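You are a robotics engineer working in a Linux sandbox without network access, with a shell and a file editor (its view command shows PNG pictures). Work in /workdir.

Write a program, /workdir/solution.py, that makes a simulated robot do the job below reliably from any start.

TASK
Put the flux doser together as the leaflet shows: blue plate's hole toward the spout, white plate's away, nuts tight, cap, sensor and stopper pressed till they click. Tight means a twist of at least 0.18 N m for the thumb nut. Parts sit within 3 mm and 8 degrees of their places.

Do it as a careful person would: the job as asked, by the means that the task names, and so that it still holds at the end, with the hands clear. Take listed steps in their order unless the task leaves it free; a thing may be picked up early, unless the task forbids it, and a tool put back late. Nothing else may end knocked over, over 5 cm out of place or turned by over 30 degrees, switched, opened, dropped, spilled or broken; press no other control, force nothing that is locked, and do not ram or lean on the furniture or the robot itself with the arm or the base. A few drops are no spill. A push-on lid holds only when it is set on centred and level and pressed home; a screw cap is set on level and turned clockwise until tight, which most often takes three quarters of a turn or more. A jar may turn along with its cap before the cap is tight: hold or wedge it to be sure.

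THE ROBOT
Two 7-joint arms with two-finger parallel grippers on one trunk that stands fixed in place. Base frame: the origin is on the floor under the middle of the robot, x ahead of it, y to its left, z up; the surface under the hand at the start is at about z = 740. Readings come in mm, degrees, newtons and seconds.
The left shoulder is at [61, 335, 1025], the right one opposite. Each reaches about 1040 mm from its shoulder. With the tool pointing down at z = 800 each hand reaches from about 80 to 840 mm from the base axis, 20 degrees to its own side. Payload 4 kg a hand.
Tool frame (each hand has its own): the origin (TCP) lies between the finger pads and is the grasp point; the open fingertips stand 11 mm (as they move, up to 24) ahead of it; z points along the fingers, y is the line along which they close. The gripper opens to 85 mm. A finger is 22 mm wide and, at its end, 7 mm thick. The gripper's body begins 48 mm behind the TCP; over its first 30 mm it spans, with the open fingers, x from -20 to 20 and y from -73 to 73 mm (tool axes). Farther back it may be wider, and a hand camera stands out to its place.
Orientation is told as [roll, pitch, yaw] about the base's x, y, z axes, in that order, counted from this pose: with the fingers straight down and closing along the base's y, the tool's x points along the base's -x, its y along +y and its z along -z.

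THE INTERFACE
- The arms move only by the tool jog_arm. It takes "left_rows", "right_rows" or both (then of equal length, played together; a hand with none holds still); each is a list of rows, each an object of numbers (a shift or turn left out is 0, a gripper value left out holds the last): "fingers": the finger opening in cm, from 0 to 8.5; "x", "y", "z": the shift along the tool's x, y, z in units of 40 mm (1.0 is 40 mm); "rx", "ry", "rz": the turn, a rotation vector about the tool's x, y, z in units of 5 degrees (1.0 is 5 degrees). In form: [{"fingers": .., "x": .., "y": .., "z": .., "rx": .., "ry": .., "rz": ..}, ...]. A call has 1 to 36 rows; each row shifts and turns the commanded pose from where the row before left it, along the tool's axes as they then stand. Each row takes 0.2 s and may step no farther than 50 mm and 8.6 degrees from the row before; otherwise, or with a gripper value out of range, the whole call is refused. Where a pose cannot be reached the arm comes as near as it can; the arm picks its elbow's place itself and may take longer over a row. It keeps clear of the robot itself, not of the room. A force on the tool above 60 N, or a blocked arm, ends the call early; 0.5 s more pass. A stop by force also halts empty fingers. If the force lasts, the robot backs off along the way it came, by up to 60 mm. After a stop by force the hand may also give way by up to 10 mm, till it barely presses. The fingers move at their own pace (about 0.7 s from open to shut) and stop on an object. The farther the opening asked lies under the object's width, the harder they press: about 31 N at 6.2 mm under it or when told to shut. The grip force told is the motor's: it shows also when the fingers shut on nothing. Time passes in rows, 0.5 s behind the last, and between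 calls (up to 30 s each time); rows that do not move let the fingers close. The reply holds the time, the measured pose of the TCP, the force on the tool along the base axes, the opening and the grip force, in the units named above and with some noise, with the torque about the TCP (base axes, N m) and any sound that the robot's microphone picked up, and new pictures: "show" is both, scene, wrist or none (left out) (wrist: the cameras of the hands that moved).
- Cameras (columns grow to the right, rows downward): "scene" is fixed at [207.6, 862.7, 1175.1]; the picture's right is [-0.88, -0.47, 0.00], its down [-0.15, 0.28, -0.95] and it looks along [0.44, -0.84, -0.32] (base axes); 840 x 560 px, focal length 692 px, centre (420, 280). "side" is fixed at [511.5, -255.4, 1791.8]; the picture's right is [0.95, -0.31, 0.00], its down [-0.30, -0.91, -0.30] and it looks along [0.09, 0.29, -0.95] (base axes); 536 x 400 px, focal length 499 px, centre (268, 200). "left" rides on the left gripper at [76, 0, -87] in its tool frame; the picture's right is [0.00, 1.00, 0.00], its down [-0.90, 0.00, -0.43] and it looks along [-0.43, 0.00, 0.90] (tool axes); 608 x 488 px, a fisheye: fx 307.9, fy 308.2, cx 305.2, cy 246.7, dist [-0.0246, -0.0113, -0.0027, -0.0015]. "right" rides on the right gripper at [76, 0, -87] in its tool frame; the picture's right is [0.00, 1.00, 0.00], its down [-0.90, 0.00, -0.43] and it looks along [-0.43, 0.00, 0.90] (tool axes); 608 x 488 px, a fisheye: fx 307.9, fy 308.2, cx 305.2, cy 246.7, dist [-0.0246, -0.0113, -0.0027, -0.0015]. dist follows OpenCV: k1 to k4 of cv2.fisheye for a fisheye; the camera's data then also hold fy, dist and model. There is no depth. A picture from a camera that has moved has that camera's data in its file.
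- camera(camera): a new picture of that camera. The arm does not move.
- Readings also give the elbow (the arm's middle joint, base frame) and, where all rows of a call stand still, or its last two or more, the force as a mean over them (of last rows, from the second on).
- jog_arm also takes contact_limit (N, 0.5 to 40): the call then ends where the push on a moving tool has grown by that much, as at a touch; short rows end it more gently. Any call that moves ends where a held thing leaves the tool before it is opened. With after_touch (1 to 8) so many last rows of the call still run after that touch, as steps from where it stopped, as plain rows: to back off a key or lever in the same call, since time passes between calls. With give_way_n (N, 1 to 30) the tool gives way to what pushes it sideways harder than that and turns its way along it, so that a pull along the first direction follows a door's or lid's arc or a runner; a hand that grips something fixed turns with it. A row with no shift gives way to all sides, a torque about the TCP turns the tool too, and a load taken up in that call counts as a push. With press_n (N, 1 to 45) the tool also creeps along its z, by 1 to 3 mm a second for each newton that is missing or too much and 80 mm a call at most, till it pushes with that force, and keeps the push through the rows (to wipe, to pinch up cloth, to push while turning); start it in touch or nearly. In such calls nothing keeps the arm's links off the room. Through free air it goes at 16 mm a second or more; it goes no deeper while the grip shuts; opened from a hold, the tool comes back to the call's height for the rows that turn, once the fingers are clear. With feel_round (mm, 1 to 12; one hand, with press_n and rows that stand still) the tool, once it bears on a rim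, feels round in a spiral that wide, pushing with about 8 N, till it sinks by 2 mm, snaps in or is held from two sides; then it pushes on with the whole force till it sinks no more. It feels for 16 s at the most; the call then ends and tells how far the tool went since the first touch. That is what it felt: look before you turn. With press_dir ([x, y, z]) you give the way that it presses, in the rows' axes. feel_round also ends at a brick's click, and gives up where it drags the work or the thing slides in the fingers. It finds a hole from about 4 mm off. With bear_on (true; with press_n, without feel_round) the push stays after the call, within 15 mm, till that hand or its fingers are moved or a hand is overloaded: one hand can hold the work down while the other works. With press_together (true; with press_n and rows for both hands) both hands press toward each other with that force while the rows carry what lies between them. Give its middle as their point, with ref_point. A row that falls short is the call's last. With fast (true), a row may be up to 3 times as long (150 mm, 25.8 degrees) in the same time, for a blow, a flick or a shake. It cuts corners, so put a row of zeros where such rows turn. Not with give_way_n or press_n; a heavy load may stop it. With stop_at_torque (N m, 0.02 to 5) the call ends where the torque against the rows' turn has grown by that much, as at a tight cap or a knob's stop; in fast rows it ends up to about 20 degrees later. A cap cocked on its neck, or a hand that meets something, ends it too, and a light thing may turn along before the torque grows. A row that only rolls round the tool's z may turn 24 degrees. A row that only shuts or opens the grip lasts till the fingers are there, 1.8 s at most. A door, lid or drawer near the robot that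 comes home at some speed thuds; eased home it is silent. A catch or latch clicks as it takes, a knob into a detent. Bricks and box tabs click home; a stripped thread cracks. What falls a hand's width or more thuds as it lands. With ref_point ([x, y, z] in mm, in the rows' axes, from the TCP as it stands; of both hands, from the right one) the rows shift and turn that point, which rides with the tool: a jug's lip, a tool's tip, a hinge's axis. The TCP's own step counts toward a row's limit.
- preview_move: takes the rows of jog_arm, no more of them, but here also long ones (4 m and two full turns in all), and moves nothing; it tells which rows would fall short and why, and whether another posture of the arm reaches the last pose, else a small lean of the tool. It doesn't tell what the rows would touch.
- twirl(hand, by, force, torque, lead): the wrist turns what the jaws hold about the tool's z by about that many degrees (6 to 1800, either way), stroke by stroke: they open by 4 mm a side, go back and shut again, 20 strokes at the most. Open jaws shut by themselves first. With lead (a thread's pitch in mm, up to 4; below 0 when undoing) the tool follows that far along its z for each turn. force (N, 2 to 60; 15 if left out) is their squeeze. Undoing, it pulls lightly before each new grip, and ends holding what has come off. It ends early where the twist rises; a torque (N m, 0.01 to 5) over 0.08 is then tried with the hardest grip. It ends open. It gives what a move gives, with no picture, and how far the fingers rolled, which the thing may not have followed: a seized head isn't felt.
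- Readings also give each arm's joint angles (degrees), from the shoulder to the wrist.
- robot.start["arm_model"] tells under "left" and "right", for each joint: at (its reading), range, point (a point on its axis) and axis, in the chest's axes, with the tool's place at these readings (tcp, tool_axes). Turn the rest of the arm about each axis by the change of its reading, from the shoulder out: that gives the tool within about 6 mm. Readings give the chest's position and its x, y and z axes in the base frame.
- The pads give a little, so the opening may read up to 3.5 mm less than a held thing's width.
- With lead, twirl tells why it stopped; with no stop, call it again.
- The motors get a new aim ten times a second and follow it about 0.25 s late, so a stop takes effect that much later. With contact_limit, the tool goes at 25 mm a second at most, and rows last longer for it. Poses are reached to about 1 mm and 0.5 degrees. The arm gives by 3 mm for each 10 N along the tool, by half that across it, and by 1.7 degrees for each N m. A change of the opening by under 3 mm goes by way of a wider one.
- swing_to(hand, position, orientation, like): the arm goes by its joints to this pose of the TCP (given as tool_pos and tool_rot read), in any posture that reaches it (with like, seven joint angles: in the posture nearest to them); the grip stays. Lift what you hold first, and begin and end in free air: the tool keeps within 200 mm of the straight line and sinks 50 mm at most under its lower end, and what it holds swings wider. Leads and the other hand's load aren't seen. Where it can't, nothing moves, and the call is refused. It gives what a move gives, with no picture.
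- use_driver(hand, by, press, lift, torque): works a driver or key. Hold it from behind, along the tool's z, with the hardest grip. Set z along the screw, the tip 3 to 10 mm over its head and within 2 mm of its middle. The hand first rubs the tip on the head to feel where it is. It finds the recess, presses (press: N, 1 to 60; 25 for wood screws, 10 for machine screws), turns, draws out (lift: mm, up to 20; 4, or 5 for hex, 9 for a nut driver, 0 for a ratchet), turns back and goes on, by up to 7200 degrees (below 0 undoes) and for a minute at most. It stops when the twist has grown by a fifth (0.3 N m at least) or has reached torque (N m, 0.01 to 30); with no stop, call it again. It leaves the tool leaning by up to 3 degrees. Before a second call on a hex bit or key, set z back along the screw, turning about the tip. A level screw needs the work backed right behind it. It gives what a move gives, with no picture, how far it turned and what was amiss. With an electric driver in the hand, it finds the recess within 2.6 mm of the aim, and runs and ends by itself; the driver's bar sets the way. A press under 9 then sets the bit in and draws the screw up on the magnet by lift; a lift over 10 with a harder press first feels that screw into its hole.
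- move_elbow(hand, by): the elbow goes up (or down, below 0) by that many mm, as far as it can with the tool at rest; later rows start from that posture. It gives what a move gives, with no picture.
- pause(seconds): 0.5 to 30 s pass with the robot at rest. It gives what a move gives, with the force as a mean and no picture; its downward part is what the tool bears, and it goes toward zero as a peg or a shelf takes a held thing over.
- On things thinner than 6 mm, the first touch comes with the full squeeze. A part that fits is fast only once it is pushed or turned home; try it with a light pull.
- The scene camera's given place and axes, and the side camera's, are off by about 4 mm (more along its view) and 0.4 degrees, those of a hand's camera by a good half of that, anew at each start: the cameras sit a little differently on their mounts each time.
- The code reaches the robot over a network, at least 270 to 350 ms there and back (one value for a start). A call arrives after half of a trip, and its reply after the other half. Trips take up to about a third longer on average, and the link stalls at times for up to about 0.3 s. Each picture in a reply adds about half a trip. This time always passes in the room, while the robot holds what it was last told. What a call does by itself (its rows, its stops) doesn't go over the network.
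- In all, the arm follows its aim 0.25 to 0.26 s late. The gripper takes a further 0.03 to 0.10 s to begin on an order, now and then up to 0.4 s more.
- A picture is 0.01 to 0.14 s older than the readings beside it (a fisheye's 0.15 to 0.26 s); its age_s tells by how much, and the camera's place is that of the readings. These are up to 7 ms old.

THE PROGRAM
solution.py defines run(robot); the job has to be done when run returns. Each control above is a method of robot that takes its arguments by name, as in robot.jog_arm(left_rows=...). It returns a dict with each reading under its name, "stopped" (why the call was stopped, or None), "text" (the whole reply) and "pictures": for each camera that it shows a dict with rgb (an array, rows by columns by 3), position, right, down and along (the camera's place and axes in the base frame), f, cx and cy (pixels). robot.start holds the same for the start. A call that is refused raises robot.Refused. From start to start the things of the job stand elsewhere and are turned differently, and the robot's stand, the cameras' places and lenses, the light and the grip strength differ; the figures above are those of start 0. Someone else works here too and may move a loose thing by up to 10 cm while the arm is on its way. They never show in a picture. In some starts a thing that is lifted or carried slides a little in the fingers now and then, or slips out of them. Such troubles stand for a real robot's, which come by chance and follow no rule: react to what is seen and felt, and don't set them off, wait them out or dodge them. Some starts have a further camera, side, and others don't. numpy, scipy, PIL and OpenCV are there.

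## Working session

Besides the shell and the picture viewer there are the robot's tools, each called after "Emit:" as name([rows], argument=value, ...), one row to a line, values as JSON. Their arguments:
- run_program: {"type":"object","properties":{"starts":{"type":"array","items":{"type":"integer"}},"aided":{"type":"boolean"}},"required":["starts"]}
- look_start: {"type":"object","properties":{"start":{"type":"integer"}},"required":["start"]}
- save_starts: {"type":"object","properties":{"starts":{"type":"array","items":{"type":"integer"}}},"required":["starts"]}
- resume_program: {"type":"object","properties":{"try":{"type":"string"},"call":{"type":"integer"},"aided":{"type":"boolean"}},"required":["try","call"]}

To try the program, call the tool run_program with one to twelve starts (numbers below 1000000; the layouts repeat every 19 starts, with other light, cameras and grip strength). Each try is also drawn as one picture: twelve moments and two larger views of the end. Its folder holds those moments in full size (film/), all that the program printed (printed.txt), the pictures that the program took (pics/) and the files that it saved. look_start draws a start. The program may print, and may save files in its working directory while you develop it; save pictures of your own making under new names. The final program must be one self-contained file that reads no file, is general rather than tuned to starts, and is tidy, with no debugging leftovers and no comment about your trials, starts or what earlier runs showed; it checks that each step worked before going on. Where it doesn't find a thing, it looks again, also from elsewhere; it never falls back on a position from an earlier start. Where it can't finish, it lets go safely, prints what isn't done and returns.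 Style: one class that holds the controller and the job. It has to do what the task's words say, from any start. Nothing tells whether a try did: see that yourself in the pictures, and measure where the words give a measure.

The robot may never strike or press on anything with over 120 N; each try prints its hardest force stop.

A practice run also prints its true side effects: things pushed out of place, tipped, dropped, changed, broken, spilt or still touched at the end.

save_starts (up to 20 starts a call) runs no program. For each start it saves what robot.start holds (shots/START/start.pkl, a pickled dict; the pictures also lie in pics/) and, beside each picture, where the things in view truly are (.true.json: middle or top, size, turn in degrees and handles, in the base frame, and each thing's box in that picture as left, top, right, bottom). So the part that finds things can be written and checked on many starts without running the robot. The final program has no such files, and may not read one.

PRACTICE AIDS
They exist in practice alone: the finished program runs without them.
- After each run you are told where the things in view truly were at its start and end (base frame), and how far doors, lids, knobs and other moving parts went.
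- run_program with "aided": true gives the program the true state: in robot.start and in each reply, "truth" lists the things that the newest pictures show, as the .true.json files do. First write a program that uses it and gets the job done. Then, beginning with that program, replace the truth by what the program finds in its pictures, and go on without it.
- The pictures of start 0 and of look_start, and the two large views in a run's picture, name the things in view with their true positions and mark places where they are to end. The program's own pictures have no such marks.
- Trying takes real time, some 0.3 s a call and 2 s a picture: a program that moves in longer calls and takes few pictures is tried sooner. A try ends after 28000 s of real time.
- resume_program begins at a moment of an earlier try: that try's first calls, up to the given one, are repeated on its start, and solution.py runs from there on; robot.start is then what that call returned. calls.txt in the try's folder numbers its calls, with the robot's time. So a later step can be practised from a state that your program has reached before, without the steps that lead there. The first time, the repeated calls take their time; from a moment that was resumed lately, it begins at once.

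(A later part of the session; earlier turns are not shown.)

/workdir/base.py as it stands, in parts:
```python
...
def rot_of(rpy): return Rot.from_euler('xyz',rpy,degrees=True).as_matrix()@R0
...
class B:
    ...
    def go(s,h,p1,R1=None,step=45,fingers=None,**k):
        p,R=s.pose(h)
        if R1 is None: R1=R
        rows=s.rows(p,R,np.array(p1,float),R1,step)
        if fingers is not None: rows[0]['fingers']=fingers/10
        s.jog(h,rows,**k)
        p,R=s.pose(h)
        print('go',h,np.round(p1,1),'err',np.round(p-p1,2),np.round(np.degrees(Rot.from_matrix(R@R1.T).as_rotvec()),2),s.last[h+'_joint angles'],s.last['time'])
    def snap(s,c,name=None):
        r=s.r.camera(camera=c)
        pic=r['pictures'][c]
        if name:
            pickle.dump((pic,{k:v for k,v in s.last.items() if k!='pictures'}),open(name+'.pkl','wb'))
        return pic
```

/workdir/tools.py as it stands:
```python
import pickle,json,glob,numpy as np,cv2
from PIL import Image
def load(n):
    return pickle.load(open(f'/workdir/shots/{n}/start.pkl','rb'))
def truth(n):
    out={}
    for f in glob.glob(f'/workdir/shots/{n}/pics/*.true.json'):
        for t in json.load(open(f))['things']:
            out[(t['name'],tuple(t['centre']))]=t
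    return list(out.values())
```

View /workdir/pics/leafall_1010.png

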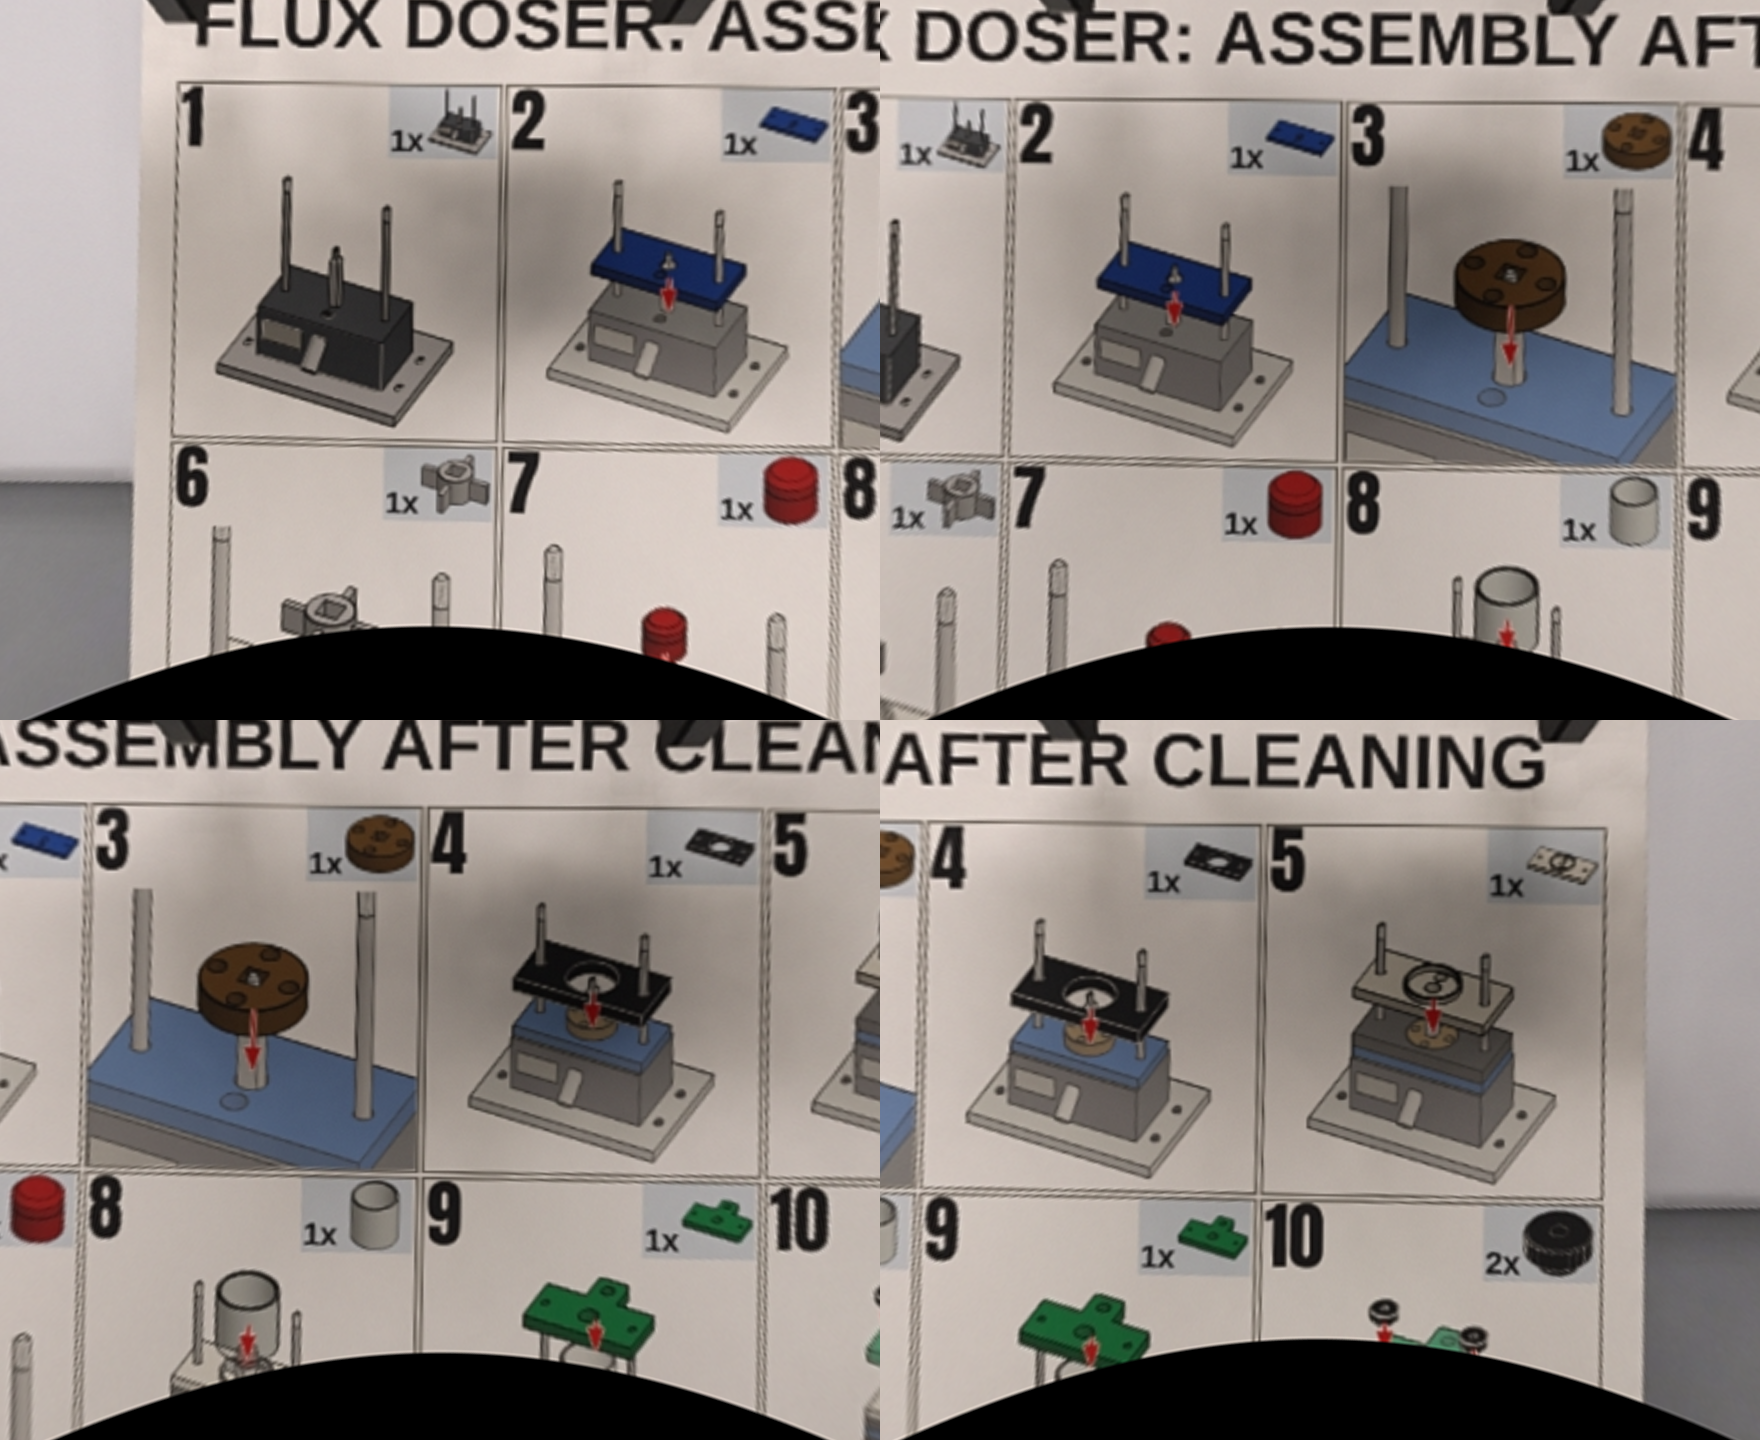

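View /workdir/pics/leafall_910.png

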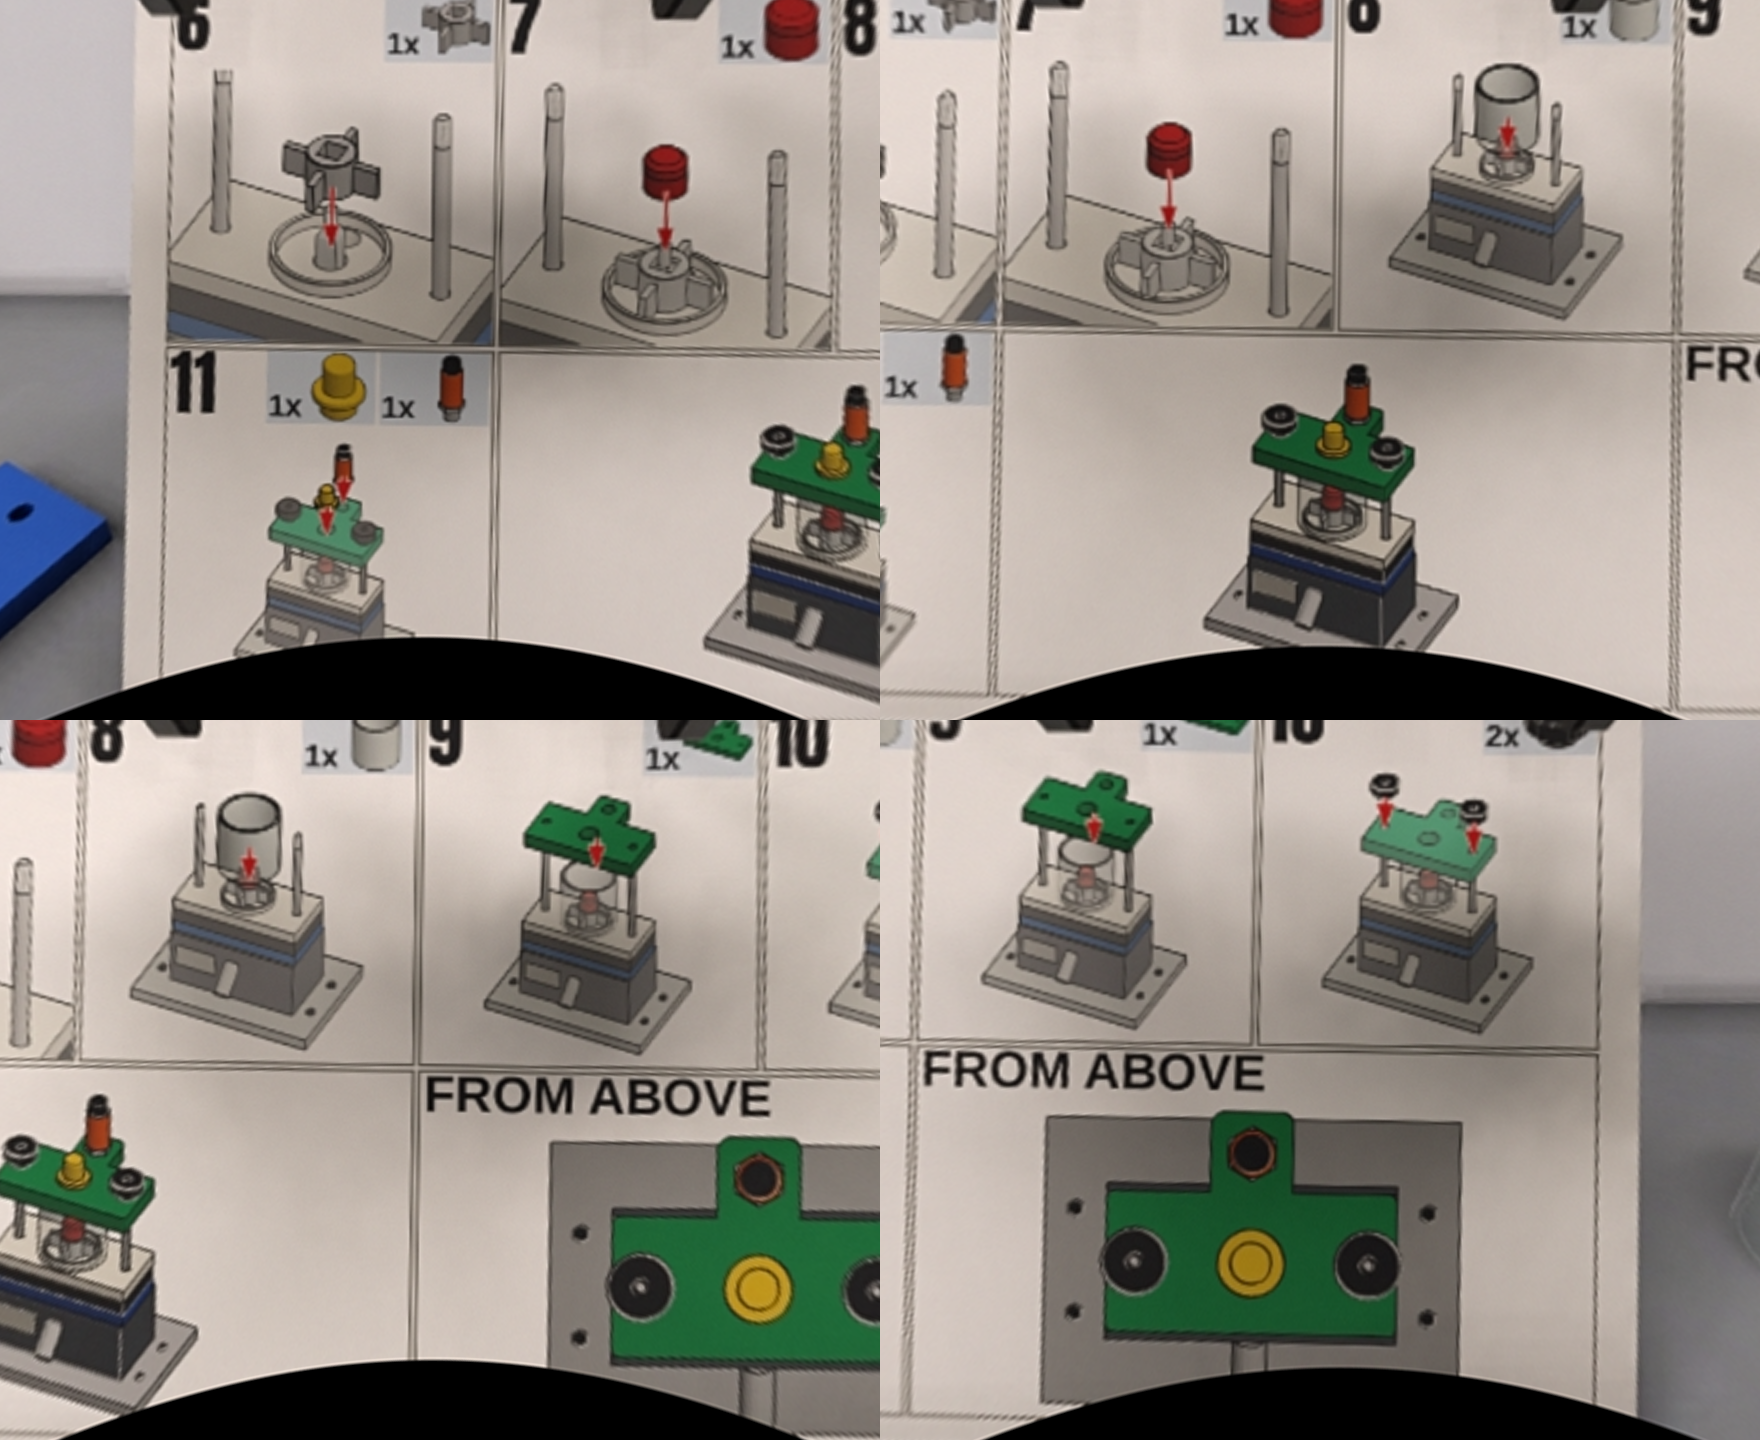

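```bash
cd /workdir; cat >> tools.py <<'E'
np.set_printoptions(suppress=True,precision=2,linewidth=160)
def proj(c,P):
    P=np.asarray(P,float)-c['position']
    x=P@c['right'];y=P@c['down'];z=P@c['along']
    if 'dist' not in c: return np.stack([c['cx']+c['f']*x/z,c['cy']+c['f']*y/z],-1)
    r=np.hypot(x,y);th=np.arctan2(r,z);k=c['dist'];t2=th*th
    td=th*(1+t2*(k[0]+t2*(k[1]+t2*(k[2]+t2*k[3]))))
    s=td/np.maximum(r,1e-9)
    return np.stack([c['cx']+c['f']*x*s,c['cy']+c['fy']*y*s],-1)
def plane(c,o,u,v,a,b,res):
    A,Bb=np.meshgrid(np.arange(a[0],a[1],res)+res/2,np.arange(b[0],b[1],res)+res/2)
    P=np.array(o,float)+A[...,None]*np.array(u,float)+Bb[...,None]*np.array(v,float)
    m=proj(c,P).astype(np.float32)
    return cv2.remap(c['rgb'],m[...,0],m[...,1],cv2.INTER_CUBIC)
def save(name,im): cv2.imwrite('/workdir/pics/'+name+'.png',np.ascontiguousarray(im[...,::-1]) if im.ndim==3 else im)
def tile(ims,n):
    h=max(i.shape[0] for i in ims);w=max(i.shape[1] for i in ims)
    W=np.zeros((h*((len(ims)+n-1)//n),w*n,3),np.uint8)
    for k,i in enumerate(ims):
        if i.ndim==2: i=np.dstack([i]*3)
        W[k//n*h:k//n*h+i.shape[0],k%n*w:k%n*w+i.shape[1]]=i
    return W
def gam(im,g=0.6): return (255*(im/255.)**g).astype(np.uint8)
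E
cat > explore.py <<'E'
def run(robot):
    b=B(robot)
    T={}
    for t in robot.start['truth']: T.setdefault(t['name'],t)
    def settle(h):
        for i in range(2):
            b.last=robot.pause(seconds=0.5); print('   ',b.last[h+'_tool_pos'],b.last[h+'_tool_rot'])
    def view(h,name,c,yaw,z,off):
        a=np.radians(yaw); p=np.array([c[0]+off*np.cos(a),c[1]+off*np.sin(a),z])
        b.go(h,p,rot_of([0,0,yaw])); settle(h); b.snap(h,name)
    b.go('right',[400,-400,1050]); settle('right')
    c=T['doser drive']['centre']
    for yaw in (0,45,90,135,180,225,270):
        view('left',f'drive_{yaw}',c,yaw,945,0)
    view('left',f'drivetop_180',c,180,945,76)
    view('left',f'drivetop_90',c,90,945,76)
    view('left',f'drivetop_0',c,0,945,76)
    for n in ('pocket wheel','stirrer','shaft cap'):
        c=T[n]['centre']
        b.go('left',[c[0],c[1],945])
        view('left',n+'_a',c,0,790,0)
        view('left',n+'_b',c,0,790,70)
        b.go('left',[c[0]+70,c[1],945])
    for n in ('inlet plate','outlet plate'):
        c=T[n]['centre']
        b.go('left',[c[0],c[1],945])
        view('left',n+'_a',c,0,800,0)
        view('left',n+'_b',c,0,800,50)
        b.go('left',[c[0]+50,c[1],945])
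    b.go('left',[400,400,1000])
    for n in ('level sensor','thumb nut','barrel','wheel housing','bottle holder'):
        c=T[n]['centre']
        b.go('right',[c[0],c[1],945])
        z=T[n]['foot_top_z'][1]+30
        view('right',n+'_a',c,0,z,0)
        view('right',n+'_b',c,0,max(z,820),60)
        b.go('right',[c[0]+60,c[1],945])
    b.snap('scene','scene')
E
cat base.py explore.py > solution.py
```

```text
(no output)
```

Emit:
run_program(starts=[2], aided=true)

```text
start 2: the program ran to its end; ended at 210 s after 145 calls; force stops 0; side effects: none; picture: runs/003_start2/film.png
truly, at the start (base frame, mm): doser drive middle [570.0, 103.0, 829.0], turned -89.0 degrees; outlet plate middle [425.0, 58.0, 745.0], turned -9.0 degrees; pocket wheel middle [651.0, 349.0, 746.0], turned -18.0 degrees; wheel housing middle [613.0, -64.0, 746.0], turned 21.0 degrees; inlet plate middle [382.0, 165.0, 748.0], turned -165.0 degrees; stirrer middle [519.0, 283.0, 748.0], turned 112.0 degrees; barrel middle [496.0, -74.0, 767.0], turned 98.0 degrees; bottle holder middle [589.0, -229.0, 747.0], turned -103.0 degrees; shaft cap middle [405.0, 277.0, 747.0], turned -43.0 degrees; thumb nut middle [396.0, -223.0, 748.0], turned -87.0 degrees; thumb nut middle [436.0, -150.0, 748.0], turned -8.0 degrees; level sensor middle [393.0, -118.0, 769.0], turned 152.0 degrees; dust stopper middle [681.0, 143.0, 755.0], turned -41.0 degrees
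truly, at the end (base frame, mm): doser drive middle [570.0, 103.0, 829.0], turned -89.0 degrees; outlet plate middle [425.0, 58.0, 745.0], turned -9.0 degrees; pocket wheel middle [651.0, 349.0, 746.0], turned -18.0 degrees; wheel housing middle [613.0, -64.0, 746.0], turned 21.0 degrees; inlet plate middle [382.0, 165.0, 748.0], turned -165.0 degrees; stirrer middle [519.0, 283.0, 748.0], turned 112.0 degrees; barrel middle [496.0, -74.0, 767.0], turned 98.0 degrees; bottle holder middle [589.0, -229.0, 747.0], turned -103.0 degrees; shaft cap middle [405.0, 277.0, 747.0], turned -43.0 degrees; thumb nut middle [396.0, -223.0, 748.0], turned -87.0 degrees; thumb nut middle [436.0, -150.0, 748.0], turned -8.0 degrees; level sensor middle [393.0, -118.0, 769.0], turned 152.0 degrees; dust stopper middle [681.0, 143.0, 755.0], turned -41.0 degrees; parts block middle [733.0, -65.0, 749.0], turned -90.0 degrees; mask middle [523.0, 605.0, 748.0], turned -90.0 degrees; mask middle [623.0, 515.0, 748.0], turned -90.0 degrees
0.5 -1.   0.8] [-0.1 -0.1  0.1] [-28.6, 24.0, -61.7, 110.7, 24.7, 59.6, 136.2] 154.5
go right [ 396. -223.  786.] err [-0.2  0.6 -1. ] [-0.1  0.6 -0.1] [-11.5, 40.3, -41.3, 122.0, 46.9, 35.6, 116.4] 156.2
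    [395.9, -223.3, 784.5] [-0.2, 0.4, 0.0]
    [395.8, -223.3, 784.5] [-0.2, 0.4, 0.0]
go right [ 456. -223.  820.] err [-0.3 -0.1  0.6] [-0.1  0.2  0.1] [-15.7, 41.5, -46.3, 110.1, 41.1, 46.8, 126.6] 161.1
    [455.6, -223.2, 820.9] [-0.2, 0.1, 0.1]
    [455.6, -223.2, 820.8] [-0.2, 0.1, 0.1]
go right [ 456. -223.  945.] err [-1.  -0.8 -0.9] [ 0.1 -0.2  0. ] [-23.3, 30.9, -57.0, 101.0, 28.8, 64.0, 137.0] 166.1
go right [496. -74. 945.] err [0.8 1.2 0.6] [ 0.   0.2 -0.2] [2.7, 41.2, -50.8, 81.1, 32.3, 73.0, 124.0] 167.9
go right [496. -74. 825.] err [0.4 0.7 0.2] [-0.  -0.1 -0.1] [4.9, 49.3, -44.8, 90.6, 39.7, 57.0, 117.9] 169.6
    [496.7, -73.7, 825.2] [0.0, -0.2, -0.1]
    [496.6, -73.7, 825.1] [0.0, -0.2, -0.1]
go right [556. -74. 825.] err [-0.6 -0.2  0.1] [ 0.1  0.1 -0.1] [4.8, 54.3, -44.3, 78.6, 39.5, 63.0, 124.9] 174.3
    [555.4, -75.1, 825.1] [0.0, -0.2, -0.1]
    [555.4, -75.1, 825.0] [0.0, -0.1, -0.1]
go right [556. -74. 945.] err [ 0.  -0.2  0.8] [0. 0. 0.] [4.5, 46.5, -48.1, 69.3, 33.7, 77.8, 129.9] 180.0
go right [613. -64. 945.] err [ 0.6  0.  -1.2] [0. 0. 0.] [8.8, 53.4, -45.9, 53.4, 35.4, 84.6, 135.7] 181.4
go right [613. -64. 782.] err [0.2 0.7 1.1] [0.3 0.2 0.3] [7.3, 63.4, -42.9, 65.3, 41.4, 65.8, 130.6] 184.0
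    [613.4, -63.2, 783.4] [0.3, 0.1, 0.3]
    [613.4, -63.2, 783.4] [0.3, 0.1, 0.3]
go right [673. -64. 820.] err [-0.2 -1.  -1.2] [-0.1  0.2 -0.1] [10.5, 67.4, -42.9, 45.3, 39.9, 78.1, 139.9] 188.7
    [672.9, -65.3, 819.0] [-0.2, 0.0, -0.1]
    [672.9, -65.3, 818.9] [-0.2, 0.0, -0.1]
go right [673. -64. 945.] err [-1.3 -0.2 -0.1] [0. 0. 0.] [14.0, 61.5, -43.0, 31.7, 37.1, 94.0, 144.8] 194.4
go right [ 589. -229.  945.] err [ 0.4  1.6 -0.5] [0. 0. 0.] [-13.8, 44.9, -49.7, 73.9, 33.8, 76.2, 144.6] 197.1
go right [ 589. -229.  784.] err [ 0.4 -1.   1.4] [-0.2  0.  -0.1] [-12.0, 55.7, -42.5, 84.6, 42.3, 56.5, 138.0] 199.7
    [589.4, -230.0, 785.4] [-0.2, 0.0, -0.1]
    [589.4, -230.0, 785.4] [-0.2, 0.0, -0.1]
go right [ 649. -229.  820.] err [-1.3 -0.4 -1.8] [ 0.4  0.3 -0.1] [-10.1, 59.0, -43.9, 68.6, 39.6, 67.3, 145.9] 204.3
    [648.4, -229.4, 819.0] [0.3, 0.1, -0.1]
    [648.4, -229.4, 818.9] [0.3, 0.1, -0.1]
go right [ 649. -229.  945.] err [-0.1  1.8  0.8] [ 0.1 -0.1 -0. ] [-9.1, 51.3, -46.8, 58.4, 34.7, 82.5, 150.3] 209.2
```

```bash
cd /workdir; head -48 runs/003_start2/printed.txt; python3 - <<'E'
from tools import *
ims=[pickle.load(open(f'runs/003_start2/drive_{y}.pkl','rb'))[0]['rgb'] for y in (0,45,90,135,180,225)]
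ims+=[pickle.load(open(f'runs/003_start2/drivetop_{y}.pkl','rb'))[0]['rgb'] for y in (0,90,180)]
save('a',tile(ims,3))
E
```

```text
go right [ 400 -400 1050] err [-1.3  1.3  0.9] [ 0.2 -0.1  0. ] [-66.5, 15.3, -68.2, 98.1, 14.4, 76.3, 175.7] 1.9
    [398.9, -398.3, 1050.9] [0.1, -0.1, 0.0]
    [398.9, -398.3, 1050.8] [0.1, -0.1, 0.0]
go left [570. 103. 945.] err [ 0.4 -0.1  0.2] [0.  0.2 0. ] [6.8, 42.9, -34.3, 69.1, 23.4, 74.8, 140.1] 6.6
    [569.9, 103.7, 945.0] [0.0, 0.0, 0.0]
    [569.9, 103.7, 944.9] [0.0, 0.0, 0.0]
go left [570. 103. 945.] err [ 0.6 -0.2  0.3] [ 0.07  0.07 -0.1 ] [11.7, 40.7, -23.8, 69.5, 16.0, 73.1, 100.1] 12.1
    [570.4, 102.8, 945.4] [0.2, 0.0, 45.0]
    [570.4, 102.8, 945.4] [0.2, 0.0, 45.0]
go left [570. 103. 945.] err [-0.2 -0.7 -0.1] [ 0.  -0.1  0.2] [17.0, 39.1, -13.3, 70.2, 8.8, 71.5, 59.6] 17.6
    [569.7, 102.4, 944.5] [-0.1, 0.0, 90.0]
    [569.7, 102.4, 944.6] [-0.1, 0.0, 90.1]
go left [570. 103. 945.] err [-0.3  0.4  0. ] [-0.14  0.14 -0.1 ] [22.2, 38.3, -2.8, 70.4, 1.7, 71.4, 20.1] 23.1
    [569.9, 103.6, 945.2] [0.2, 0.0, 134.9]
    [569.9, 103.6, 945.2] [0.2, 0.0, 134.9]
go left [570. 103. 945.] err [ 0.2 -0.7  1.1] [-0.  -0.2  0. ] [28.2, 38.1, 7.8, 70.6, -5.0, 71.4, -20.4] 28.6
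    [570.2, 102.3, 945.3] [0.0, 0.2, -179.9]
    [570.2, 102.4, 945.3] [0.0, 0.2, -179.9]
go left [570. 103. 945.] err [-0.3  0.4  0.3] [-0.21  0.07  0.  ] [34.3, 38.8, 20.0, 71.0, -13.2, 72.4, -59.3] 34.1
    [569.8, 103.4, 945.2] [0.0, -0.2, -135.2]
    [569.8, 103.4, 945.2] [0.0, -0.2, -135.2]
go left [570. 103. 945.] err [ 0.7 -0.1  0.4] [0. 0. 0.] [39.7, 40.2, 30.5, 71.1, -20.0, 73.8, -99.7] 39.7
    [570.7, 102.8, 945.4] [0.0, 0.0, -90.0]
    [570.7, 102.8, 945.4] [0.0, 0.0, -90.0]
go left [494. 103. 945.] err [-0.5 -0.2  0.3] [ 0.1 -0.3  0.1] [33.0, 29.2, 8.2, 87.0, -4.2, 64.0, -24.1] 46.5
    [493.9, 102.9, 945.3] [-0.1, 0.3, -179.7]
    [493.9, 102.9, 945.4] [-0.1, 0.3, -179.7]
go left [570. 179. 945.] err [ 0.7 -0.2 -0.1] [-0.1  0.  -0.4] [9.6, 35.6, -11.8, 76.4, 7.2, 68.7, 68.6] 53.2
    [570.6, 179.0, 944.9] [0.0, 0.1, 89.8]
    [570.6, 179.0, 944.8] [0.0, 0.1, 89.8]
go left [646. 103. 945.] err [-1.   0.1 -1.3] [ 0.1  0.4 -0.1] [10.2, 52.5, -30.7, 48.3, 23.9, 84.5, 147.3] 59.9
    [645.0, 103.1, 943.8] [0.1, 0.4, 0.1]
    [645.0, 103.2, 943.8] [0.1, 0.4, 0.1]
go left [651. 349. 945.] err [ 1.8  0.3 -0.1] [-0.2 -0.  -0.1] [-16.0, 47.5, -32.5, 59.4, 23.6, 79.3, 167.9] 65.3
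go left [651. 349. 790.] err [ 0.7 -0.1  1.1] [ 0.3 -0.2  0.1] [-16.0, 56.3, -29.2, 71.8, 28.7, 58.7, 162.9] 67.1
    [650.8, 349.1, 790.3] [0.2, -0.2, 0.1]
    [650.8, 349.1, 790.3] [0.2, -0.1, 0.1]
go left [721. 349. 790.] err [-0.4  0.  -1.3] [ 0.2 -0.1  0. ] [-11.8, 65.3, -29.1, 50.4, 28.3, 69.8, 168.2] 72.1
    [720.4, 349.3, 789.0] [0.2, -0.2, 0.1]
    [720.3, 349.3, 788.9] [0.2, -0.1, 0.1]
go left [721. 349. 945.] err [-0.1  0.9  1.4] [ 0.  -0.1  0. ] [-9.7, 58.0, -30.5, 35.5, 25.7, 90.3, 172.4] 77.2
go left [519. 283. 945.] err [0.5 0.4 1. ] [-0.   0.1 -0. ] [-20.1, 31.9, -40.6, 91.1, 22.5, 65.4, 154.2] 80.0
go left [519. 283. 790.] err [ 1.4 -0.2  0.3] [-0.3  0.1 -0.4] [-15.3, 45.1, -32.8, 101.2, 33.2, 43.8, 145.9] 81.8
    [519.8, 282.7, 789.9] [-0.2, 0.0, -0.4]
    [519.7, 282.7, 789.9] [-0.3, 0.1, -0.4]
go left [589. 283. 790.] err [-0.7  1.  -0.9] [0.2 0.  0.1] [-13.5, 51.3, -32.8, 86.8, 32.8, 51.8, 149.7] 87.3
    [588.2, 283.8, 789.1] [0.2, 0.0, 0.1]
    [588.2, 283.8, 789.1] [0.2, 0.0, 0.1]
```

View /workdir/pics/a.png

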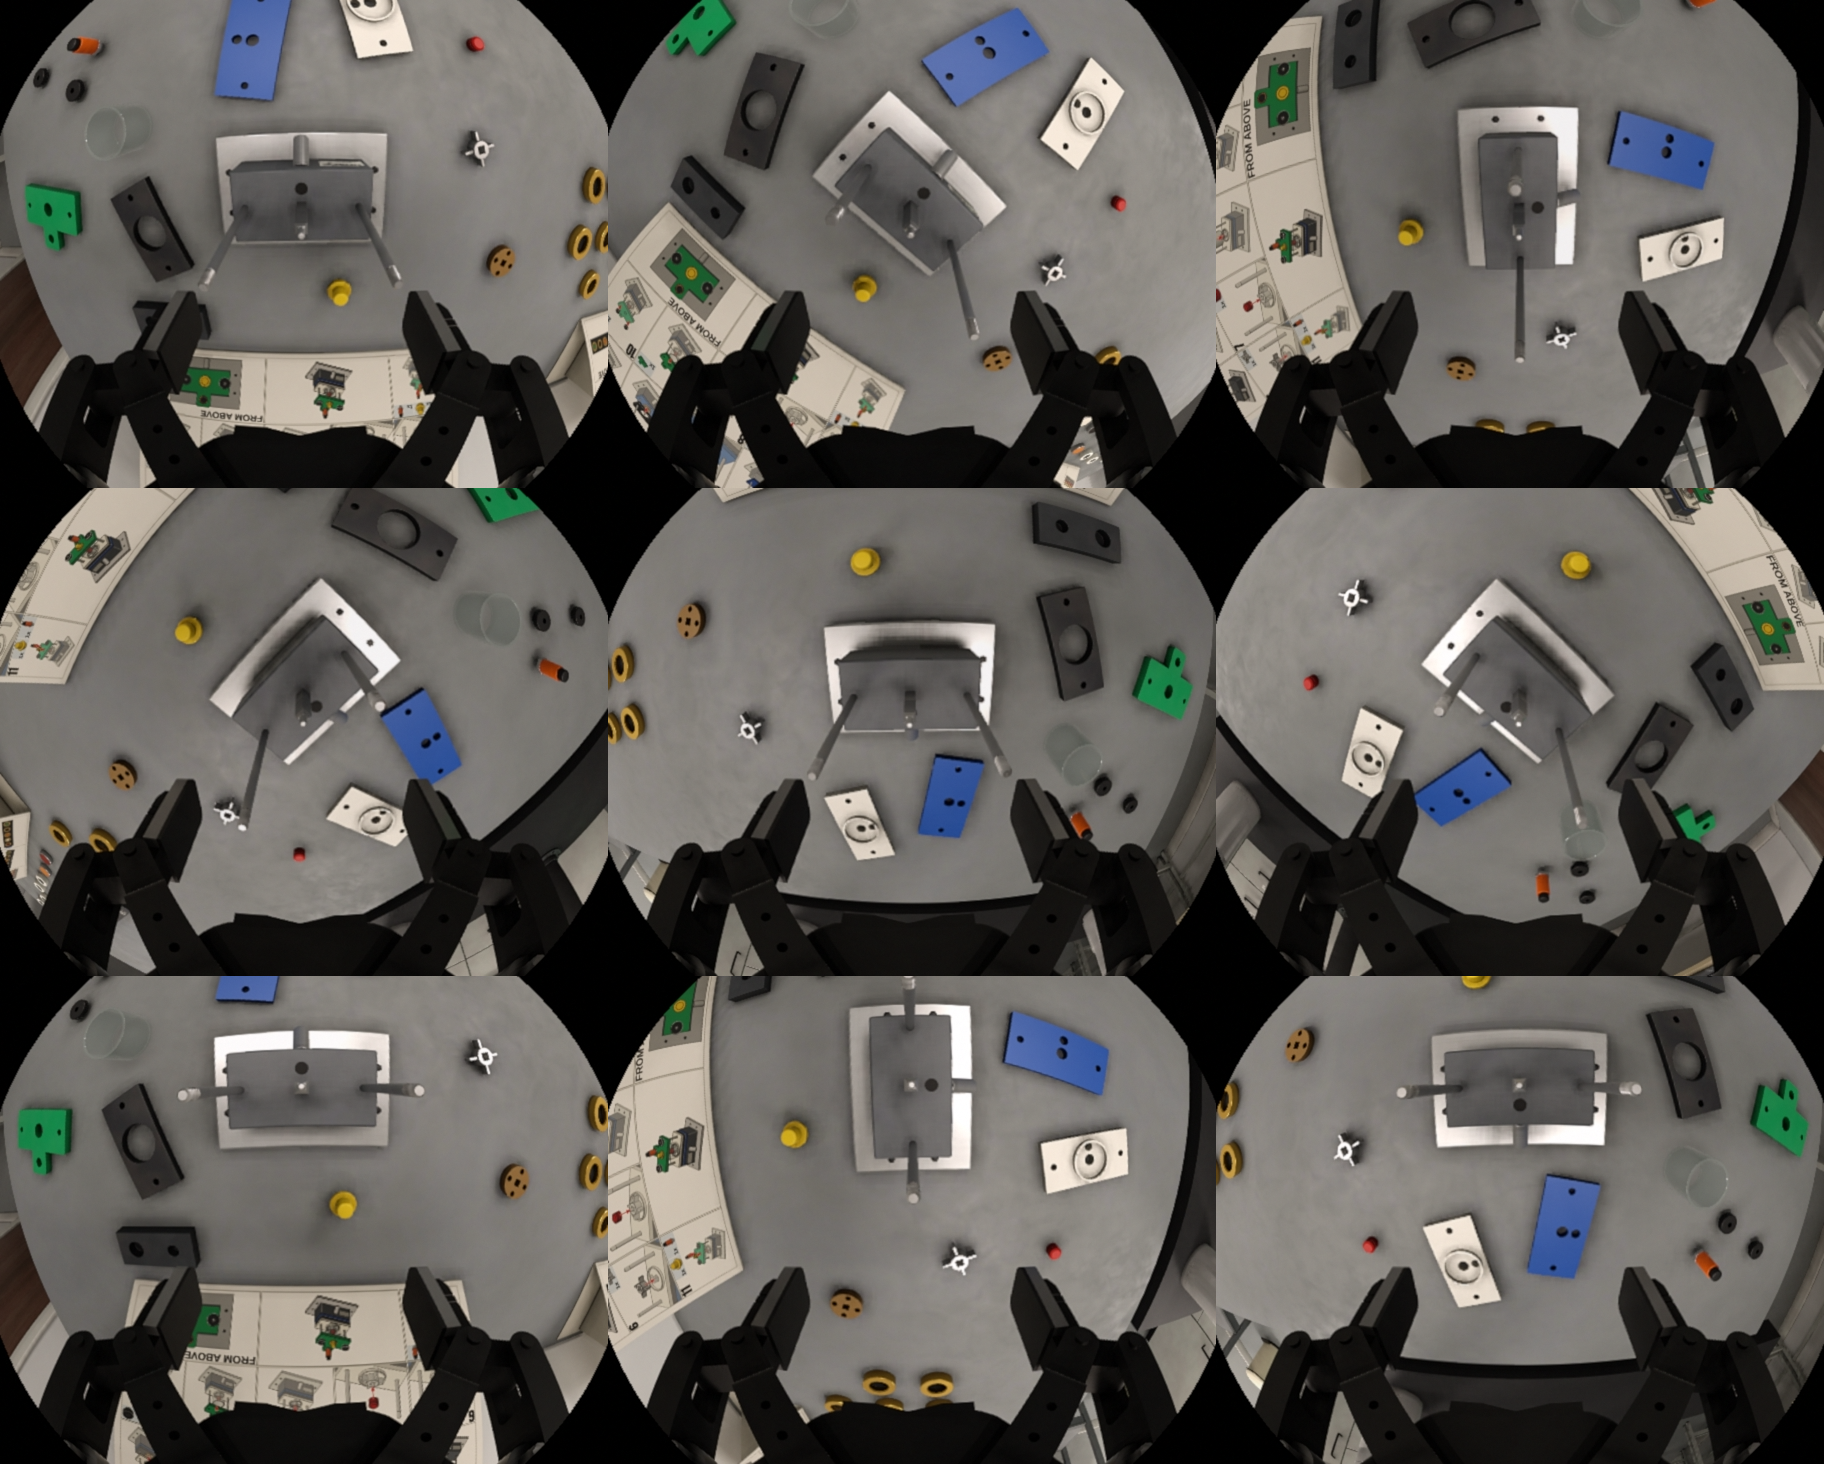

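```bash
cd /workdir; python3 - <<'E'
from tools import *
T={}
for t in truth(2): T.setdefault(t['name'],t)
T['thumb nut']=[t for t in truth(2) if t['centre'][0]==396][0]
ims=[]
for n in ('pocket wheel','stirrer','shaft cap','level sensor','thumb nut','barrel'):
    t=T[n]
    c=pickle.load(open(f'runs/003_start2/{n}_b.pkl','rb'))[0]
    o=[*t['centre'][:2],t['foot_top_z'][1]]
    ims.append(gam(plane(c,o,[0,-1,0],[-1,0,0],(-32,32),(-32,32),0.2)))
for n in ('pocket wheel','stirrer','shaft cap','level sensor','thumb nut','barrel'):
    t=T[n]
    c=pickle.load(open(f'runs/003_start2/{n}_a.pkl','rb'))[0]
    o=np.array(t['centre']); d=o-c['position']; d/=np.linalg.norm(d); u=np.array([0,-1,0.]); v=np.cross(d,u)
    ims.append(gam(plane(c,o,u,v,(-40,40),(-40,40),0.25)))
save('a',tile(ims,6))
ims=[]
for n,z in (('inlet plate',750),('outlet plate',750),('wheel housing',752),('bottle holder',754)):
    t=T[n]
    c=pickle.load(open(f'runs/003_start2/{n}_b.pkl','rb'))[0]
    o=[*t['centre'][:2],z];a=np.radians(t['yaw']); u=np.array([np.cos(a),np.sin(a),0]); v=np.array([np.sin(a),-np.cos(a),0])
    ims.append(gam(plane(c,o,u,v,(-65,65),(-50,50),0.2),.8))
save('b',tile(ims,2))
E
```

```text
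(no output)
```

View /workdir/pics/a.png

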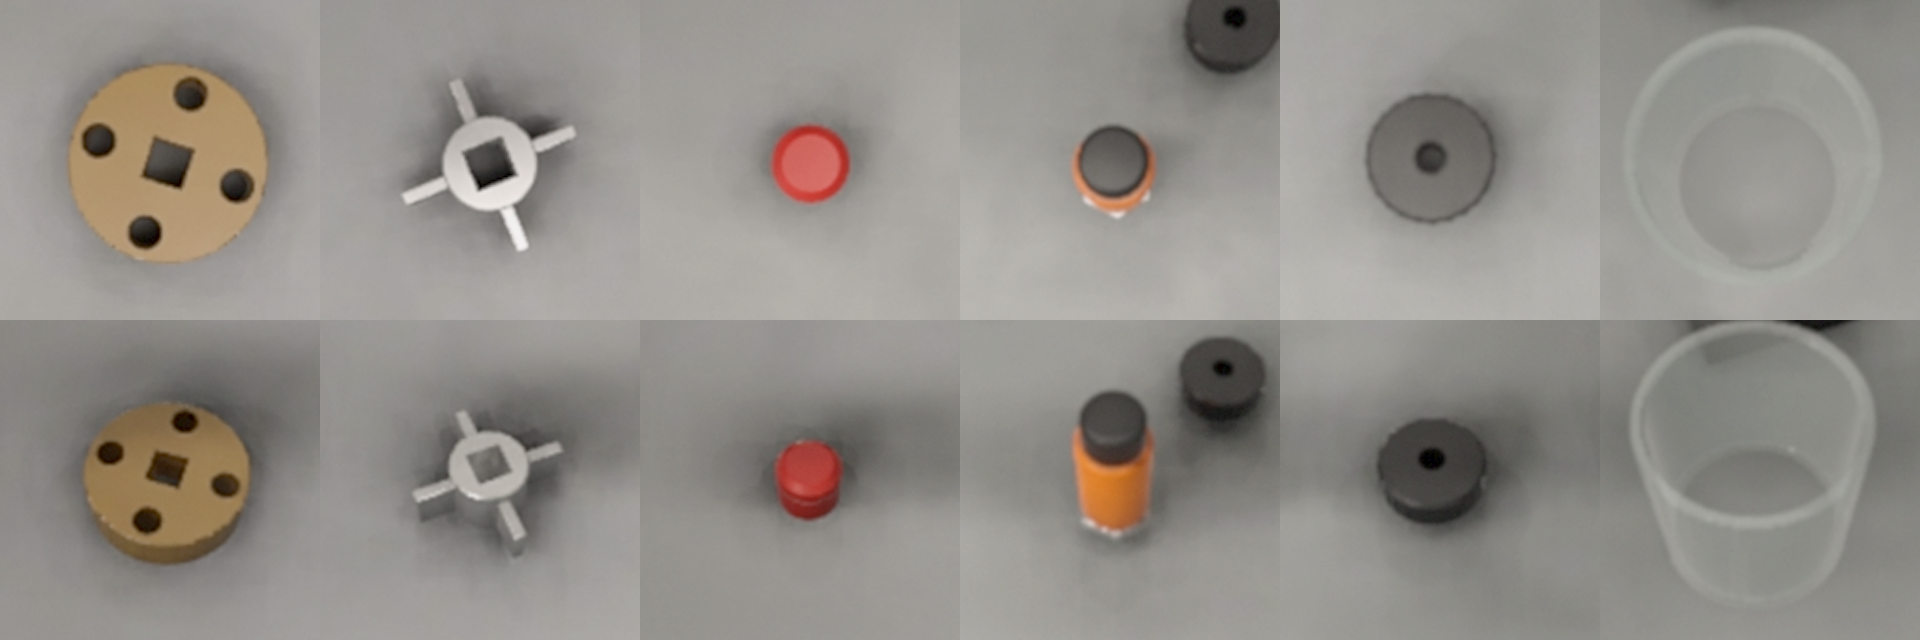

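View /workdir/pics/b.png

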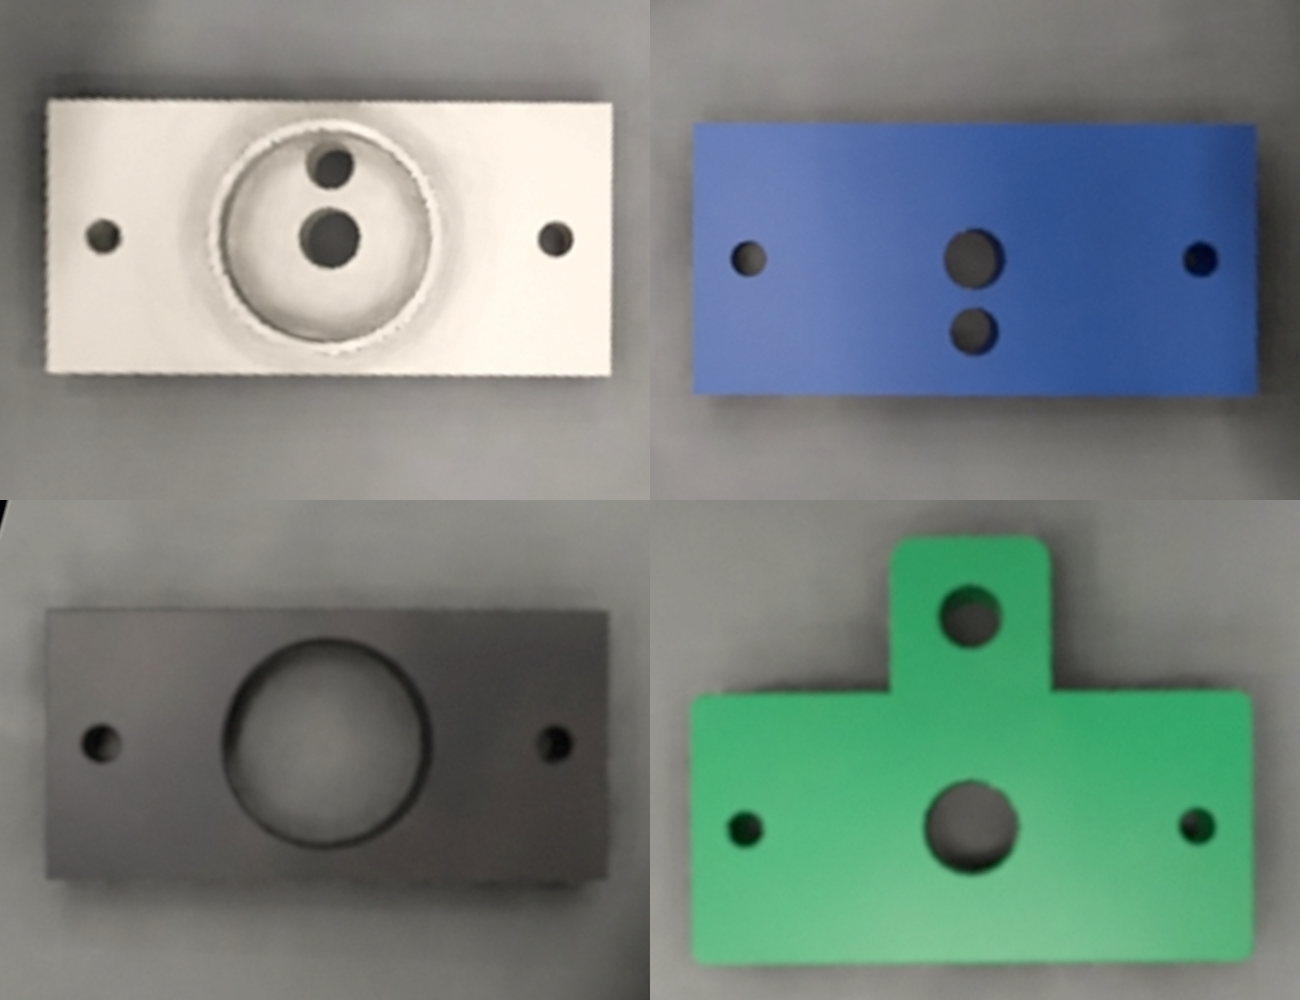

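```bash
cd /workdir; python3 - <<'E'
from tools import *
ims=[]
for n,h in ((0,'left'),(2,'left'),(15,'left'),(3,'right')):
    s=load(n); c=s['pictures']['scene']; p=np.array(s[h+'_tool_pos'])
    im=gam(plane(c,p,[-1,0,0],[0,0,-1],(-60,120),(-180,30),0.4),0.5)
    for x in range(-50,120,10): cv2.line(im,(int((x+60)/.4),0),(int((x+60)/.4),8 if x%50 else 520),(255,0,0),1)
    for z in range(-180,30,10): cv2.line(im,(0,int((z+180)/.4)),(8 if z%50 else 450,int((z+180)/.4)),(255,0,0),1)
    ims.append(im)
for y in (0,180,45,225):
    c=pickle.load(open(f'runs/003_start2/drive_{y}.pkl','rb'))[0]
    a=np.radians(-89); u=np.array([np.cos(a),np.sin(a),0])
    im=gam(plane(c,[570,103,0],u,[0,0,-1],(-60,60),(-925,-785),0.2667),.7)
    for z in range(790,925,10): 
        cv2.line(im,(0,int((925-z)/.2667)),(20,int((925-z)/.2667)),(255,0,0),1); cv2.putText(im,str(z),(22,int((925-z)/.2667)+4),0,.4,(255,0,0))
        cv2.line(im,(250,int((925-z)/.2667)),(270,int((925-z)/.2667)),(255,0,0),1)
    ims.append(im)
save('a',tile(ims,4))
E
```

```text
(no output)
```

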